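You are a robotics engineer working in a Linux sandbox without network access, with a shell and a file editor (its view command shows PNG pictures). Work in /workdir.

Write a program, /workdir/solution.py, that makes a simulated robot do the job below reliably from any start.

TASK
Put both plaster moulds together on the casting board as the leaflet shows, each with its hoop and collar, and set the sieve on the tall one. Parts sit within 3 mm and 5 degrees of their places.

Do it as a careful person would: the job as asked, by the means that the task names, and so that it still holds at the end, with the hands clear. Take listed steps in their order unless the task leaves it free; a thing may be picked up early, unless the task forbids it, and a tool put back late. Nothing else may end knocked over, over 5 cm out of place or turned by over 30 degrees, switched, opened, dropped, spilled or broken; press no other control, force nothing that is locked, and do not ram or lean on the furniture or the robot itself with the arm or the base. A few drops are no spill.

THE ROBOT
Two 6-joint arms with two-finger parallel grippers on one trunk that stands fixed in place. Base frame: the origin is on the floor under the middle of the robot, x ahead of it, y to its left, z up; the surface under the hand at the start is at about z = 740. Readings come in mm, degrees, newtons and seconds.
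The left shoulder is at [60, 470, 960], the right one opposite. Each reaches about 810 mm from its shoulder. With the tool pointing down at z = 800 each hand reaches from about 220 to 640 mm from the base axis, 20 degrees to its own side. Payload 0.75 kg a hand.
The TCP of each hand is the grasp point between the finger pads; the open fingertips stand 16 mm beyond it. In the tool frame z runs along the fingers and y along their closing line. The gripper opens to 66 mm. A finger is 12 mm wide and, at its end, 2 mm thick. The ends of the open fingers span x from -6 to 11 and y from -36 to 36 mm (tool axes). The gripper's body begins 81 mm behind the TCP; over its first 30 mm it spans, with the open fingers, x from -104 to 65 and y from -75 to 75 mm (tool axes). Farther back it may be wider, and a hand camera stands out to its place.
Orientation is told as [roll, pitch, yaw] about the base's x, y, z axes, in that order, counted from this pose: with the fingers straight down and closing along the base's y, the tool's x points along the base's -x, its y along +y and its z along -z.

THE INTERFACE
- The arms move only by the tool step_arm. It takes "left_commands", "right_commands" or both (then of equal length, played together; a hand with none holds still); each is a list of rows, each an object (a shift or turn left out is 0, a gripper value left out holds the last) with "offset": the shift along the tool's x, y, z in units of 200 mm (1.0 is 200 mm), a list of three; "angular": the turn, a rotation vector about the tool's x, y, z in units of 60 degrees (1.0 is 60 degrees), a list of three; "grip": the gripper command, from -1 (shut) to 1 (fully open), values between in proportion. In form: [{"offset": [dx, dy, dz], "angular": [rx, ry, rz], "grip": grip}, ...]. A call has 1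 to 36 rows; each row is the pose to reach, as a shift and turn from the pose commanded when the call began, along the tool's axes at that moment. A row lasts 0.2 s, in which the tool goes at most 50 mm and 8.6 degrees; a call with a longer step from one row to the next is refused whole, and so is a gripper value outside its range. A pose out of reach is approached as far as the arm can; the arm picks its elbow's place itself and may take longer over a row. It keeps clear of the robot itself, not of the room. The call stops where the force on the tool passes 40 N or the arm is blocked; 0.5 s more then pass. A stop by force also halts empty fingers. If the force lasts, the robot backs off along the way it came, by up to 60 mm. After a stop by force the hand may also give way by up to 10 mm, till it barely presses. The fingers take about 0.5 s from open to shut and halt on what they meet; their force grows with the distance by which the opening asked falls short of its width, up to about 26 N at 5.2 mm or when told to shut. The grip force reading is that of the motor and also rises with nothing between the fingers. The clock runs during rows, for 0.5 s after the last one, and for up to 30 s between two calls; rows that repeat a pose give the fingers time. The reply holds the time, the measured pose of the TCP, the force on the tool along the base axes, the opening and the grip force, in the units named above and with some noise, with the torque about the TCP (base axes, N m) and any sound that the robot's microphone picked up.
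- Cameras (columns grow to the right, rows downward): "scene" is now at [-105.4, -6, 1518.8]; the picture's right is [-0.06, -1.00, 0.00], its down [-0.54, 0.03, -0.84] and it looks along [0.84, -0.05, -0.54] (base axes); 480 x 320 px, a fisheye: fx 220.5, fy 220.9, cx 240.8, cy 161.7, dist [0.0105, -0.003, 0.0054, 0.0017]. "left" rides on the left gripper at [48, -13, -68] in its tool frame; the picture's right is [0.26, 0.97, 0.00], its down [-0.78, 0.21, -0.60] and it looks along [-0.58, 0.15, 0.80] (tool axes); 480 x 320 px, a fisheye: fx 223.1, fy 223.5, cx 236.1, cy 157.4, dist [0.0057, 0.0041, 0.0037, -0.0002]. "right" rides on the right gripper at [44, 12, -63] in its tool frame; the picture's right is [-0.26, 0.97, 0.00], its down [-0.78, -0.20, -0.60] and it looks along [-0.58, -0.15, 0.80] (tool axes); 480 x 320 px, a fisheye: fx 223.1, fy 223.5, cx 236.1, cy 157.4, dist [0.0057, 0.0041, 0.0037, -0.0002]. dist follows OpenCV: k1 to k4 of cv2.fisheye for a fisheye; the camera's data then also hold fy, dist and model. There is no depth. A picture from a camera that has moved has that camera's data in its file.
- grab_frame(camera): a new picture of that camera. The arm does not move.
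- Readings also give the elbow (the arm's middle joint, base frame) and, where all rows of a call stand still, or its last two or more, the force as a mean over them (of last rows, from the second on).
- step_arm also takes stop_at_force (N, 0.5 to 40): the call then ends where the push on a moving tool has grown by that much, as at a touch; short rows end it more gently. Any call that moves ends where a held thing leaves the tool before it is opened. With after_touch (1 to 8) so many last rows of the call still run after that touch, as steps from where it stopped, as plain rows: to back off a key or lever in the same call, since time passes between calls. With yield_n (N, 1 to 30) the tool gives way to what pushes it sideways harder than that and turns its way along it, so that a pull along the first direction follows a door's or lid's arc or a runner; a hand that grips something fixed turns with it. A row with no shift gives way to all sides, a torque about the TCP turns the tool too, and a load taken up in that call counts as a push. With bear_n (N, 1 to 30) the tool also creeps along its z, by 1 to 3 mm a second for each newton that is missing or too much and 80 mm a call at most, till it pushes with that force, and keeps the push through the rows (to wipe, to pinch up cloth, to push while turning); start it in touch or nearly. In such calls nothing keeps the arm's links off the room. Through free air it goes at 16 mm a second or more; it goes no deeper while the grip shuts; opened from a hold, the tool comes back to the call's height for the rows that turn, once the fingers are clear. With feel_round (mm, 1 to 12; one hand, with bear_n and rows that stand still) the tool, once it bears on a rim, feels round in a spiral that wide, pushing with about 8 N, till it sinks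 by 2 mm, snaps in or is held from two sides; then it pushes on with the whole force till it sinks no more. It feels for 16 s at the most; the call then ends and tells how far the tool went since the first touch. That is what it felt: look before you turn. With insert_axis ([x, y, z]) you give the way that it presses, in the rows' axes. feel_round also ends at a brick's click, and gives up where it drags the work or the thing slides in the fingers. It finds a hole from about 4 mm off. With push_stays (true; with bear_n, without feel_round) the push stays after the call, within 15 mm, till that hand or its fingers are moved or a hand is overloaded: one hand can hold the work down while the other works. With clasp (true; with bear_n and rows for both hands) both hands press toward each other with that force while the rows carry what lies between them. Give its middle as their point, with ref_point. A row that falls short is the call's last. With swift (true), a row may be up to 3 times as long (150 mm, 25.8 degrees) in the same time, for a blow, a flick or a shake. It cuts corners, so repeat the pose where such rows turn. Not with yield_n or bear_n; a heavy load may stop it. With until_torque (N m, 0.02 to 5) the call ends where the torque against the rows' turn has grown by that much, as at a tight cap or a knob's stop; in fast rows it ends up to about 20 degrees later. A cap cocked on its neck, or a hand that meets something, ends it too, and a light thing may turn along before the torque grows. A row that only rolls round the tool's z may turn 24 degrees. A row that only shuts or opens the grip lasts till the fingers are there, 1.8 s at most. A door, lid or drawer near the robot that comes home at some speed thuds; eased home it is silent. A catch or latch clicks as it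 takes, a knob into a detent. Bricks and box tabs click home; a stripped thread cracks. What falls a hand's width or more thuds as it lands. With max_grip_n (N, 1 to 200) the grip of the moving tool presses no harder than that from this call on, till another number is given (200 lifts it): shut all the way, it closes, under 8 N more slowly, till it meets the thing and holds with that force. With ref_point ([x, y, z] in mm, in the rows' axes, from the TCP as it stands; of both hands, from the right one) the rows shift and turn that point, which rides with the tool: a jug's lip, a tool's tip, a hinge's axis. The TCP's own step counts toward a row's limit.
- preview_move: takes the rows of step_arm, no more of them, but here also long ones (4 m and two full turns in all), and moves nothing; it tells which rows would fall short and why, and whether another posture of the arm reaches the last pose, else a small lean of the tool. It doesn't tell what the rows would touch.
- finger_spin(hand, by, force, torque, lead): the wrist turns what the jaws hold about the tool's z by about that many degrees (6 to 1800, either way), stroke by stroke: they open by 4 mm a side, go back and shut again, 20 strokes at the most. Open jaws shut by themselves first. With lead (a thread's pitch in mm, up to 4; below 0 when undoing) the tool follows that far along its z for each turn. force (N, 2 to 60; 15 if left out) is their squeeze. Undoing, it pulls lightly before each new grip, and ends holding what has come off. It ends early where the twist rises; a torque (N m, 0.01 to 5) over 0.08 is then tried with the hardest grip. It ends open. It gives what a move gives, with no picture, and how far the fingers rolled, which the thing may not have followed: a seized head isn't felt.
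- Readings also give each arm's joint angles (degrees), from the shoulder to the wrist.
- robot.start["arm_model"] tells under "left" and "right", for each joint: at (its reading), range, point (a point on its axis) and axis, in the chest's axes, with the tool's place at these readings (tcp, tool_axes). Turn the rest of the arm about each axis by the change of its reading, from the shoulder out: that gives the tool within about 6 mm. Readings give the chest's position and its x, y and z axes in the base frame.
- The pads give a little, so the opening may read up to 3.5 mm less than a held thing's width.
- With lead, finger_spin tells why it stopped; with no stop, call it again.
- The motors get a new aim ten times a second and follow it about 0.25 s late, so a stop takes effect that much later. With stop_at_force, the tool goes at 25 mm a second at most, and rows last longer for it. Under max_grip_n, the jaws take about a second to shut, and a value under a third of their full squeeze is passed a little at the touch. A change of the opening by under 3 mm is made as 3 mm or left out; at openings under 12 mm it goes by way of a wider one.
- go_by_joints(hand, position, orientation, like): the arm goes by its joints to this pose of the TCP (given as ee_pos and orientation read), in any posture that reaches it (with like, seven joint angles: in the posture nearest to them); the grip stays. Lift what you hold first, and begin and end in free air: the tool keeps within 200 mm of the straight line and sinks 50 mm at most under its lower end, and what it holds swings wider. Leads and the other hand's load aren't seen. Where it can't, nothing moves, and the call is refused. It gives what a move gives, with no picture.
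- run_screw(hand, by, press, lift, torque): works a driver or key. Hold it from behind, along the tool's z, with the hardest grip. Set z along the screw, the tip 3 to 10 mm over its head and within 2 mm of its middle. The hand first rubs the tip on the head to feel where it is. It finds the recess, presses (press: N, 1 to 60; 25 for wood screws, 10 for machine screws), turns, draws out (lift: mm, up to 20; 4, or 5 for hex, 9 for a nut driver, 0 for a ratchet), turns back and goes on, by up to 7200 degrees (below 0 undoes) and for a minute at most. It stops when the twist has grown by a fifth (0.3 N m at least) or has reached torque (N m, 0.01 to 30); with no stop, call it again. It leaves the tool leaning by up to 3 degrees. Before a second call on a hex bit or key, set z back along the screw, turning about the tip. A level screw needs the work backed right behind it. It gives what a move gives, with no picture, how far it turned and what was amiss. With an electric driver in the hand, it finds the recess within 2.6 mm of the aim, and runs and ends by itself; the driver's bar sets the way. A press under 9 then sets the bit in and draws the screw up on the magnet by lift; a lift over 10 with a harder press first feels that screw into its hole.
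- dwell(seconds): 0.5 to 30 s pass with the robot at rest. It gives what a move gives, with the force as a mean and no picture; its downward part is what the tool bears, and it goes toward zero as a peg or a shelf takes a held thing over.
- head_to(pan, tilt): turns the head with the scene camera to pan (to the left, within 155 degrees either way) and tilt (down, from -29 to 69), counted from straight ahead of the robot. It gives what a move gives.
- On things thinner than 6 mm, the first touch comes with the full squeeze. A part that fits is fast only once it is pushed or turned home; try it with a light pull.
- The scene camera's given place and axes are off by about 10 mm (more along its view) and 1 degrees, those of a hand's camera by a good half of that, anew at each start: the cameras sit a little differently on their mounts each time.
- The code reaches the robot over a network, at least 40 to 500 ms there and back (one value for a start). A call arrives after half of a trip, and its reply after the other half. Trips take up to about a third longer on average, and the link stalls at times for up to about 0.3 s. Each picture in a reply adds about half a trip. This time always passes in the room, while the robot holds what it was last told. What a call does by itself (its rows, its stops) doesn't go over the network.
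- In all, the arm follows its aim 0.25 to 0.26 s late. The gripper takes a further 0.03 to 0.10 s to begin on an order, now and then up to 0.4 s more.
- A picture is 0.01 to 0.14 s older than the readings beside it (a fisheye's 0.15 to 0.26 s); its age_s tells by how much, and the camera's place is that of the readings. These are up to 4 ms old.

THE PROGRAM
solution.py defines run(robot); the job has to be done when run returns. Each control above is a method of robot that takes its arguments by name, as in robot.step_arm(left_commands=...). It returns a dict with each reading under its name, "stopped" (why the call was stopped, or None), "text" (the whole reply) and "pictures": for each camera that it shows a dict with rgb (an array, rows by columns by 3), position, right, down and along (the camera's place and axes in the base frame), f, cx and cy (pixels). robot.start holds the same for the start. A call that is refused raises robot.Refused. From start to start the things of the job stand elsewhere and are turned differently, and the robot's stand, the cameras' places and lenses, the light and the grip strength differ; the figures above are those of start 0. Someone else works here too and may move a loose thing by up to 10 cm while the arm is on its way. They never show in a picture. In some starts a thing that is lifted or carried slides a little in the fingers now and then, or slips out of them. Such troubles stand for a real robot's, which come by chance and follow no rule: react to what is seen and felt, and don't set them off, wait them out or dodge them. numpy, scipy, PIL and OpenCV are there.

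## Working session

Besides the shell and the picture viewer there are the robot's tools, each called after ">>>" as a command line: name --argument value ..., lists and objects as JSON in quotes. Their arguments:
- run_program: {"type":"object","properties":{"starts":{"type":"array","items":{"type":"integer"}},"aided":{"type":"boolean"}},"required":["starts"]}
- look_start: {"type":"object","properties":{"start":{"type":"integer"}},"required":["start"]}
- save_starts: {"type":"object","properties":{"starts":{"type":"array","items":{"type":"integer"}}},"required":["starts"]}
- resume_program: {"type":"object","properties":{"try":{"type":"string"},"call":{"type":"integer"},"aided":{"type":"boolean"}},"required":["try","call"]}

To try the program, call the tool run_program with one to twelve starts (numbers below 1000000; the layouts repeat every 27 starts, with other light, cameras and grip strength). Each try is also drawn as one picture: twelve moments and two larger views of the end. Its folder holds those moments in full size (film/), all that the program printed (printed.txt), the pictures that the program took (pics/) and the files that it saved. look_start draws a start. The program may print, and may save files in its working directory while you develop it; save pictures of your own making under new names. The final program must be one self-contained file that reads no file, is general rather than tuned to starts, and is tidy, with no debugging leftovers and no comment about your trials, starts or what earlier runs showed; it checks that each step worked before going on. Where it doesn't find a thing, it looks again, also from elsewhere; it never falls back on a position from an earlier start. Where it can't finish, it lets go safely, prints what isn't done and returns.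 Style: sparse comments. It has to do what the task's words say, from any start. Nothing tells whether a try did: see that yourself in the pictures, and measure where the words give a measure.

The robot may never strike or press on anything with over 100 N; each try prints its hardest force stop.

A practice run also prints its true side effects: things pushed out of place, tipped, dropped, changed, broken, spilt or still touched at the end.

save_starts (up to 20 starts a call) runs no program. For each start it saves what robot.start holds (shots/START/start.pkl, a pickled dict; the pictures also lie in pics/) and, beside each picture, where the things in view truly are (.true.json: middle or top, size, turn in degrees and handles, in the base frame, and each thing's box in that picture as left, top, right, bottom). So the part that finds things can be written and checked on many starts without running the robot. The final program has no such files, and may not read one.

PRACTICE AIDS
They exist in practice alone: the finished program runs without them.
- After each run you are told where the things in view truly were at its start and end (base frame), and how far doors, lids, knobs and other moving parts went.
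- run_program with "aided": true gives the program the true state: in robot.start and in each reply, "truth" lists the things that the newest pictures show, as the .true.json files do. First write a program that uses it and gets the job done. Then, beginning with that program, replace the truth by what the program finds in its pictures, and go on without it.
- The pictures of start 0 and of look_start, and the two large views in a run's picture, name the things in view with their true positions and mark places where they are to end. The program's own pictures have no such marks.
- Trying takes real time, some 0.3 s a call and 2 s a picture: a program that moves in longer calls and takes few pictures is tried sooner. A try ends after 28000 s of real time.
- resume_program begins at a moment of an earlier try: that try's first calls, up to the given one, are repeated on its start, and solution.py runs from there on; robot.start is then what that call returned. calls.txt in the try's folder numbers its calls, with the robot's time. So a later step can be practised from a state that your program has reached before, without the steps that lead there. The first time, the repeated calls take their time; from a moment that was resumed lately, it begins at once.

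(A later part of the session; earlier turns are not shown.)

View /workdir/tmp/a.png

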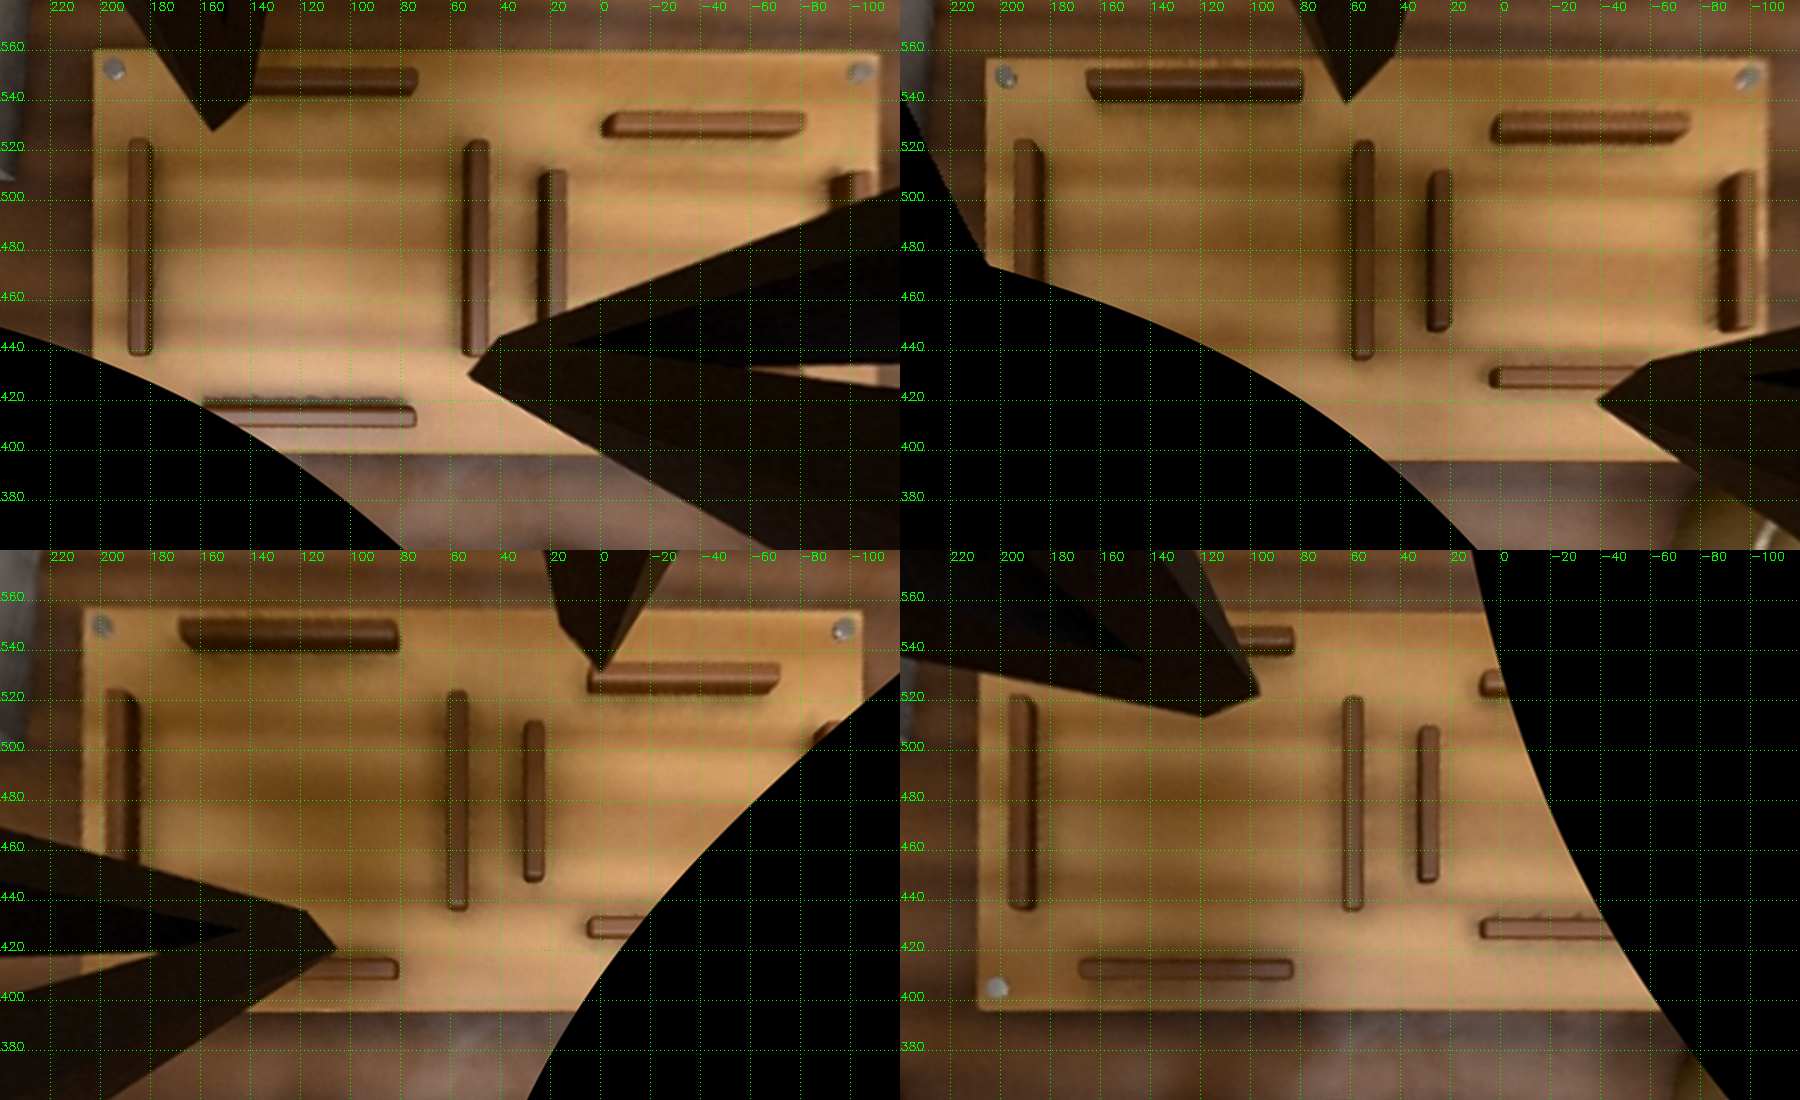

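```bash
cd /workdir; ls -la . dev runs | head -100
```

```text
.:
total 52
drwxr-xr-x  8 agent agent  4096 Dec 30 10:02 .
drwxr-xr-x 22 root  root   4096 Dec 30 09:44 ..
drwxr-xr-x  2 agent agent  4096 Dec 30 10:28 dev
drwxr-xr-x  2 agent agent  4096 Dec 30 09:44 pics
drwxr-xr-x 10 agent agent  4096 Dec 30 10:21 runs
drwxr-xr-x 32 agent agent  4096 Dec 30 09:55 shots
-rw-r--r--  1 agent agent 19572 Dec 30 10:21 solution.py
drwxr-xr-x  3 agent agent  4096 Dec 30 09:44 start0
drwxr-xr-x  2 agent agent  4096 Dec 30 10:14 tmp

dev:
total 120
drwxr-xr-x 2 agent agent  4096 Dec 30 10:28 .
drwxr-xr-x 8 agent agent  4096 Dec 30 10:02 ..
-rw-r--r-- 1 agent agent  3042 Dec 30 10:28 a_geom.py
-rw-r--r-- 1 agent agent  2353 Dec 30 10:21 arm0.py
-rw-r--r-- 1 agent agent  4638 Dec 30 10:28 b_shape.py
-rw-r--r-- 1 agent agent 10163 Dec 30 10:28 ba_off.py
-rw-r--r-- 1 agent agent  3012 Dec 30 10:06 base0.py
-rw-r--r-- 1 agent agent   845 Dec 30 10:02 ex1.py
-rw-r--r-- 1 agent agent  2108 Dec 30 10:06 ex2.py
-rw-r--r-- 1 agent agent  1088 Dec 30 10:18 ex3.py
-rw-r--r-- 1 agent agent  1851 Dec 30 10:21 ex4.py
-rw-r--r-- 1 agent agent  2899 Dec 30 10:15 fitshape.py
-rw-r--r-- 1 agent agent  1386 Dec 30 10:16 kin0.py
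-rw-r--r-- 1 agent agent  1756 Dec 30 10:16 par.json
-rw-r--r-- 1 agent agent  4408 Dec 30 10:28 parts_par.py
-rw-r--r-- 1 agent agent  3995 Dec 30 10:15 shapes0.py
-rw-r--r-- 1 agent agent   706 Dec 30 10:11 sheet.py
-rw-r--r-- 1 agent agent   506 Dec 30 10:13 t1.py
-rw-r--r-- 1 agent agent  1296 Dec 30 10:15 t2.py
-rw-r--r-- 1 agent agent  1665 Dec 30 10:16 t3.py
-rw-r--r-- 1 agent agent   922 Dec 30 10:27 t4.py
-rw-r--r-- 1 agent agent  1412 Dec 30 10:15 truecam.py
-rw-r--r-- 1 agent agent 11025 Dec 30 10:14 vis0.py

runs:
total 40
drwxr-xr-x 10 agent agent 4096 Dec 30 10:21 .
drwxr-xr-x  8 agent agent 4096 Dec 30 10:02 ..
drwxr-xr-x  3 agent agent 4096 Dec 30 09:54 002_start1
drwxr-xr-x  4 agent agent 4096 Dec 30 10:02 004_start0
drwxr-xr-x  4 agent agent 4096 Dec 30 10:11 005_start0
drwxr-xr-x  4 agent agent 4096 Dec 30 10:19 006_start0
drwxr-xr-x  4 agent agent 4096 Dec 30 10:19 006_start1
drwxr-xr-x  4 agent agent 4096 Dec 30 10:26 007_start0
drwxr-xr-x  4 agent agent 4096 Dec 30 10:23 007_start10
drwxr-xr-x  4 agent agent 4096 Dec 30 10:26 007_start3
```

```bash
cd /workdir/dev; cat a_geom.py b_shape.py parts_par.py
```

```text
import time

import cv2
import numpy as np
from scipy.spatial.transform import Rotation

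TABLE = 740.0
SIDES = ('left', 'right')


# ---------------------------------------------------------------- geometry

def unit(v):
    return v / np.maximum(np.linalg.norm(v, axis=-1, keepdims=True), 1e-9)


def pose(R=None, p=(0, 0, 0)):
    T = np.eye(4)
    if R is not None:
        T[:3, :3] = R
    T[:3, 3] = p
    return T


def shift(x, y, z):
    return pose(None, (x, y, z))


def turn(axis, deg):
    i, j = {'x': (1, 2), 'y': (2, 0), 'z': (0, 1)}[axis]
    c, s = np.cos(np.radians(deg)), np.sin(np.radians(deg))
    T = np.eye(4)
    T[i, i], T[i, j], T[j, i], T[j, j] = c, -s, s, c
    return T


def planar(x, y, z, yaw):
    return shift(x, y, z) @ turn('z', yaw)


def inv(T):
    return pose(T[:3, :3].T, -T[:3, :3].T @ T[:3, 3])


def apply(T, P):
    return np.asarray(P) @ T[:3, :3].T + T[:3, 3]


def twist(x):
    return pose(cv2.Rodrigues(np.radians(np.array(x[3:6], float)))[0], x[:3])


def untwist(T):
    return np.r_[T[:3, 3], Rotation.from_matrix(T[:3, :3]).as_rotvec(degrees=True)]


def adjoint(T):
    """Takes a small twist in T's axes (mm, degrees) to the base's (mm, radians)."""
    R, A = T[:3, :3], np.zeros((6, 6))
    A[:3, :3] = R
    A[3:, 3:] = np.radians(R)
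    A[:3, 3:] = np.cross(T[:3, 3], A[3:, 3:].T).T
    return A


def yaw_of(T):
    return np.degrees(np.arctan2(T[1, 0] - T[0, 1], T[0, 0] + T[1, 1]))


def tilt_of(T):
    return np.degrees(np.arccos(np.clip(T[2, 2], -1, 1)))


def wrap(angle, period=360):
    return (angle + period / 2) % period - period / 2


# -------------------------------------------------------------- kinematics

SHOULDER = {'left': np.array([60.0, 470, 960]), 'right': np.array([60.0, -470, 960])}
UPPER, FORE, HAND = 305.8, 300.0, 199.7
DOWN = turn('y', 180)


def joint_frames(side, q):
    frames, T = [], shift(*SHOULDER[side])
    for axis, angle, length in zip('zyyzyz', q, (0, 0, UPPER, FORE, 0, 0)):
        T = T @ shift(0, 0, length) @ turn(axis, angle)
        frames.append(T)
    return frames


def forward(side, q):
    return joint_frames(side, q)[-1] @ shift(0, 0, HAND)


def inverse(side, T):
    """Elbow-up joint angles; NaN where the wrist can't get there."""
    w = T[:3, 3] - T[:3, 2] * HAND - SHOULDER[side]
    d = np.linalg.norm(w)
    if not 50 < d < UPPER + FORE:
        return np.full(6, np.nan)
    base = np.degrees(np.arctan2(w[1], w[0]))
    lift = np.degrees(np.arccos(w[2] / d) - np.arccos((UPPER**2 + d * d - FORE**2) / (2 * UPPER * d)))
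    bend = 180 - np.degrees(np.arccos((UPPER**2 + FORE**2 - d * d) / (2 * UPPER * FORE)))
    M = (turn('z', base) @ turn('y', lift + bend)).T @ T
    wrist = np.degrees([np.arctan2(M[1, 2], M[0, 2]), np.arccos(np.clip(M[2, 2], -1, 1)), np.arctan2(M[2, 1], -M[2, 0])])
    return np.r_[base, lift, bend, wrist]


def read_pose(reply, side):
    R = Rotation.from_euler('xyz', reply[side + '_orientation'], degrees=True).as_matrix()
    return pose(R @ DOWN[:3, :3], reply[side + '_ee_pos'])
from a_geom import *


# ------------------------------------------------------------- part models

class Shape:
    """A turned profile (r, z, and 0 where the corner shows no edge), or a sector of it, with boxes."""

    def __init__(self, profile=(), span=180, boxes=(), lines=(), bore=0, pitch=3.0):
        self.profile = np.array([(*p, 1)[:3] for p in profile], float).reshape(-1, 3)
        self.span, self.bore, self.pitch = np.radians(span), bore, pitch
        self.boxes = np.array(boxes, float).reshape(-1, 2, 3)
        lines, points, tangents = list(lines), [], []
        for r, z, sharp in self.profile:
            if sharp:
                n = int(2 * self.span * r / pitch) + 2
                a = self.span * ((np.arange(n) + .5) * 2 / n - 1)
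                points.append(np.c_[r * np.cos(a), r * np.sin(a), np.full(n, z)])
                tangents.append(np.c_[-np.sin(a), np.cos(a), np.zeros(n)])
        if span < 180:
            for a in (-self.span, self.span):
                cut = np.c_[np.outer(self.profile[:, 0], [np.cos(a), np.sin(a)]), self.profile[:, 1]]
                lines += list(zip(np.roll(cut, 1, 0), cut))
        for box in self.boxes:
            for i, j, k in np.ndindex(2, 2, 3):
                lines.append([[box[np.roll([end, i, j], k)[m], m] for m in range(3)] for end in (0, 1)])
        for a, b in np.array(lines, float).reshape(-1, 2, 3):
            n = int(np.linalg.norm(b - a) / pitch + .4)
            points.append(a + (np.arange(n)[:, None] + .5) / max(n, 1) * (b - a))
            tangents.append(np.tile(unit(b - a), (n, 1)))
        self.points, self.tangents = np.vstack(points), np.vstack(tangents)
        self.low, self.high = self.points.min(0), self.points.max(0)
        self.middle = (self.low + self.high) / 2
        self.radius = np.linalg.norm(self.points - self.middle, axis=1).max() + 1
        start, step = np.roll(self.profile[:, :2], 1, 0), self.profile[:, :2] - np.roll(self.profile[:, :2], 1, 0)
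        rims = [np.r_[a + d * (i + .5) / n, d] for a, d in zip(start, step) if d[1] > 0 and (not bore or a[0] < .7 * bore)
                for n in [int(np.hypot(*d) / pitch + .6)] for i in range(n)]
        self.rims = np.array(rims).reshape(-1, 4)
        section = np.zeros((480, 400), np.uint8)
        if len(self.profile):
            outline = np.where(self.profile[:, :2] * [1, 0] + [0, 1] > .01, self.profile[:, :2], -2)
            cv2.fillPoly(section, [np.round((outline + [0, 2]) * 64).astype(np.int32)], 1, shift=4)
        self.section = cv2.erode(section, np.ones((5, 5), np.uint8)) > 0

    def edges(self, eye):
        """Edge points and their directions, with the outlines of round walls as seen from eye."""
        r, z, dr, dz = self.rims.T
        c = (dz * r + dr * (eye[2] - z)) / (dz * np.hypot(eye[0], eye[1]) + 1e-9)
        P, D, shown = [self.points], [self.tangents], [np.ones(len(self.points), bool)]
        for sign in (-1, 1):
            a = wrap(np.arctan2(eye[1], eye[0]) + sign * np.arccos(np.clip(c, -1, 1)), 2 * np.pi)
            P.append(np.c_[r * np.cos(a), r * np.sin(a), z])
            D.append(unit(np.c_[dr * np.cos(a), dr * np.sin(a), dz]))
            shown.append((abs(c) < 1) & (abs(a) <= self.span))
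        return np.vstack(P), np.vstack(D), np.concatenate(shown)

    def inside(self, X):
        x, y, z = X[..., 0], X[..., 1], X[..., 2]
        r = np.sqrt(x * x + y * y)
        hit = np.zeros(r.shape, bool)
        for low, high in self.boxes + [[.35], [-.35]]:
            hit |= (x > low[0]) & (x < high[0]) & (y > low[1]) & (y < high[1]) & (z > low[2]) & (z < high[2])
        hit &= r >= self.bore
        if len(self.profile):
            turned = self.section[np.clip(z * 4 + 8.5, 0, 479).astype(int), np.clip(r * 4 + .5, 0, 399).astype(int)]
            if self.span < 3:
                turned &= x * np.sin(self.span) - abs(y) * np.cos(self.span) > .35
            hit |= turned
        return hit

    def hides(self, P, eye):
        """Which of the points lie behind this shape as seen from eye (both in its own axes)."""
        ray, length = unit(eye - P), np.linalg.norm(eye - P, axis=1)
        ends = (np.stack([self.low - 1, self.high + 1])[:, None] - P) / np.where(abs(ray) < 1e-6, 1e-6, ray)
        enter, leave = np.maximum(ends.min(0).max(1), .9), np.minimum(ends.max(0).min(1), length)
        hidden, k = np.zeros(len(P), bool), np.flatnonzero(enter < leave)
        t = enter[k, None] + (leave - enter)[k, None] * np.linspace(0, 1, 30) ** 1.5
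        hidden[k] = self.inside((P[k, None] + ray[k, None] * t[..., None]).astype(np.float32)).any(1)
        return hidden
from b_shape import *
import json,os
def foot(p, ribs):
    a, b, H, zs, zf, rb, cb, hb, rr, cr, hr = [p[k] for k in 'a b H zs zf rb cb hb rr cr hr'.split()]
    prof = [(0, 0, 0), (rr+cr+.6, 0, 0), (rr+cr+.6, zs, 0), (rr+cr, zs), (rr, zs-hr), (rr, zf), (rb, zf), (rb, H-hb), (rb-cb, H), (0, H, 0)]
    L = [apply(turn('z',an),[(rb+3, y, z),(rr-2, y, z)]) for an in ribs for y, z in ((-p['rw'], zf), (p['rw'], zf))]
    return Shape(prof, boxes=[(-a, -b, p['z0'], a, b, zs)], bore=rr+cr, lines=L)
def quarter(p):
    prof = [(p['rb'], p['z0']), (p['R'], p['z0']), (p['R'], p['zs']), (p['r'], p['zs']), (p['r'], p['zc'], 0), (p['rt'], p['H']), (p['rc']+p['cc'], p['H']), (p['rc'], p['H']-p['hc']), (p['rc'], p['zb']), (p['rn'], p['zb']), (p['rm'], p['zn'])]
    prof += [(p['r%d' % i], z, 0) for i, z in enumerate((72, 62, 53, 43, 34, 26))] + [(p['rb'], p['zk'])]
    return Shape(prof, span=45, pitch=2.5)
def half(p):
    prof = [(p['rb'], p['z0']), (p['R'], p['z0']), (p['R'], p['zs']), (p['r'], p['zs']), (p['r'], p['zc'], 0), (p['rt'], p['H']), (p['rc']+p['cc'], p['H']), (p['rc'], p['H']-p['hc']), (p['rc'], p['zb']), (p['rn'], p['zb'])]
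    prof += [(p['r%d' % i], z, 0) for i, z in enumerate((45, 36, 28, 21))] + [(p['rb'], p['zk'])]
    return Shape(prof, span=90, pitch=2.5)
def hoop(p):
    prof = [(p['ri'], 0), (p['ro'], 0), (p['ro'], p['H']), (p['ri'], p['H'])]
    return Shape(prof, boxes=[(p['ro']-1, -p['w'], p['z0'], p['L'], p['w'], p['z1']), (-p['L'], -p['w'], p['z0'], 1-p['ro'], p['w'], p['z1'])])
def collar(p):
    prof = [(p['ri'], 0), (p['rs'], 0), (p['rs'], p['zs'], 0), (p['R'], p['zs']), (p['R'], p['H']-p['hR']), (p['R']-p['cR'], p['H']), (p['rc']+p['cc'], p['H']), (p['rc'], p['H']-p['hc']), (p['rc'], p['zb']), (p['rj'], p['zb'])]
    return Shape(prof)
def sieve(p):
    prof = [(0, 0, 0), (p['rs'], 0), (p['rs'], p['zs'], 0), (p['R'], p['zs']), (p['R'], p['H']), (p['ri'], p['H']), (p['ri'], p['zb']), (p['rm'], p['zb']), (p['rm'], p['zm'],0), (0, p['zm'], 0)]
    return Shape(prof)
def board(p):
    B=[(-p['a'],-p['b'],0,p['a'],p['b'],p['H'])]; w=p['w']
    for c,dx,dy,lx,ly in ((p['yv'],p['v'],p['v'],p['lv'],p['lv']),(p['ye'],p['ex'],p['ey'],p['lx'],p['ly'])):
        for s in (-1,1):
            B+=[(s*dx-w,c-ly,p['H'],s*dx+w,c+ly,p['H']+p['h']),(-lx,c+s*dy-w,p['H'],lx,c+s*dy+w,p['H']+p['h'])]
    return Shape(boxes=B,pitch=4)
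PAR = dict(
 board=dict(a=80,b=155,H=15,w=4,h=5,yv=72,ye=-83,v=65.5,lv=41.5,ex=49.5,ey=58.5,lx=30,ly=36),
 vfoot=dict(a=59, b=59, H=32, zs=24, zf=16, rb=22, cb=3, hb=3, rr=50, cr=2.5, hr=3, rw=1.8, z0=0),
 efoot=dict(a=52, b=43, H=32, zs=24, zf=16, rb=14, cb=3, hb=3, rr=37, cr=2.5, hr=3, rw=1.8, z0=0),
 quarter=dict(rb=22.6, R=49.3, z0=6, zs=57.7, r=44.7, zc=93.8, rt=41.9, H=100, rc=26.3, cc=1.8, hc=3.4, zb=93, rn=17.8, rm=17.4, zn=82.8, r0=21.5, r1=28.5, r2=32.8, r3=35.1, r4=33.6, r5=30.4, zk=15.8),
 half=dict(rb=14.5, R=36, z0=4, zs=32, r=32.5, zc=54, rt=30, H=60, rc=22.5, cc=1.8, hc=3.4, zb=53, rn=21, r0=21, r1=20, r2=18, r3=16, zk=16),
 rhoop=dict(ri=45.3, ro=49, H=16, w=5.5, L=69, z0=1, z1=15),
 bhoop=dict(ri=33.3, ro=37, H=16, w=5.5, L=57, z0=1, z1=15),
 vcollar=dict(ri=17.5, rs=25.5, zs=6, R=40.5, H=30, hR=1.5, cR=1.5, rc=24, cc=1.8, hc=3.4, zb=23, rj=17.5),
 ecollar=dict(ri=18, rs=22, zs=6, R=28.5, H=24, hR=1.5, cR=1.5, rc=20.5, cc=1.8, hc=3.4, zb=17, rj=18.5),
 sieve=dict(rs=23, zs=6.3, R=29, H=34, ri=25.8, zb=8, rm=20.7, zm=7))
if os.path.exists('/workdir/dev/par2.json'):
    for k,v in json.load(open('/workdir/dev/par2.json')).items(): PAR[k].update({a:b for a,b in v.items() if a in PAR[k]})
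BUILD = dict(board=board,vfoot=lambda p: foot(p, (45, 135, 225, 315)), efoot=lambda p: foot(p, (0, 180)), quarter=quarter, half=half, rhoop=hoop, bhoop=hoop, vcollar=collar, ecollar=collar, sieve=sieve)
SHAPES={k:BUILD[k](PAR[k]) for k in PAR}
KIND = {'vase mould foot': 'vfoot', 'vase mould quarter': 'quarter', 'red hoop': 'rhoop', 'vase mould collar': 'vcollar', 'yellow slip sieve': 'sieve', 'egg cup mould foot': 'efoot', 'egg cup mould half': 'half', 'blue hoop': 'bhoop', 'egg cup mould collar': 'ecollar'}
def true_pose(t):
    k = KIND[t['name']]; c = t['centre']; z = t['foot_top_z'][0]
    if k == 'quarter': return planar(c[0], c[1], z, t['yaw']-90) @ planar(-32.6, 0, 0, 0)
    if k == 'half': return planar(c[0], c[1], z, t['yaw']-90) @ planar(-18, 0, 0, 0)
    return planar(c[0], c[1], z, t['yaw'])
```

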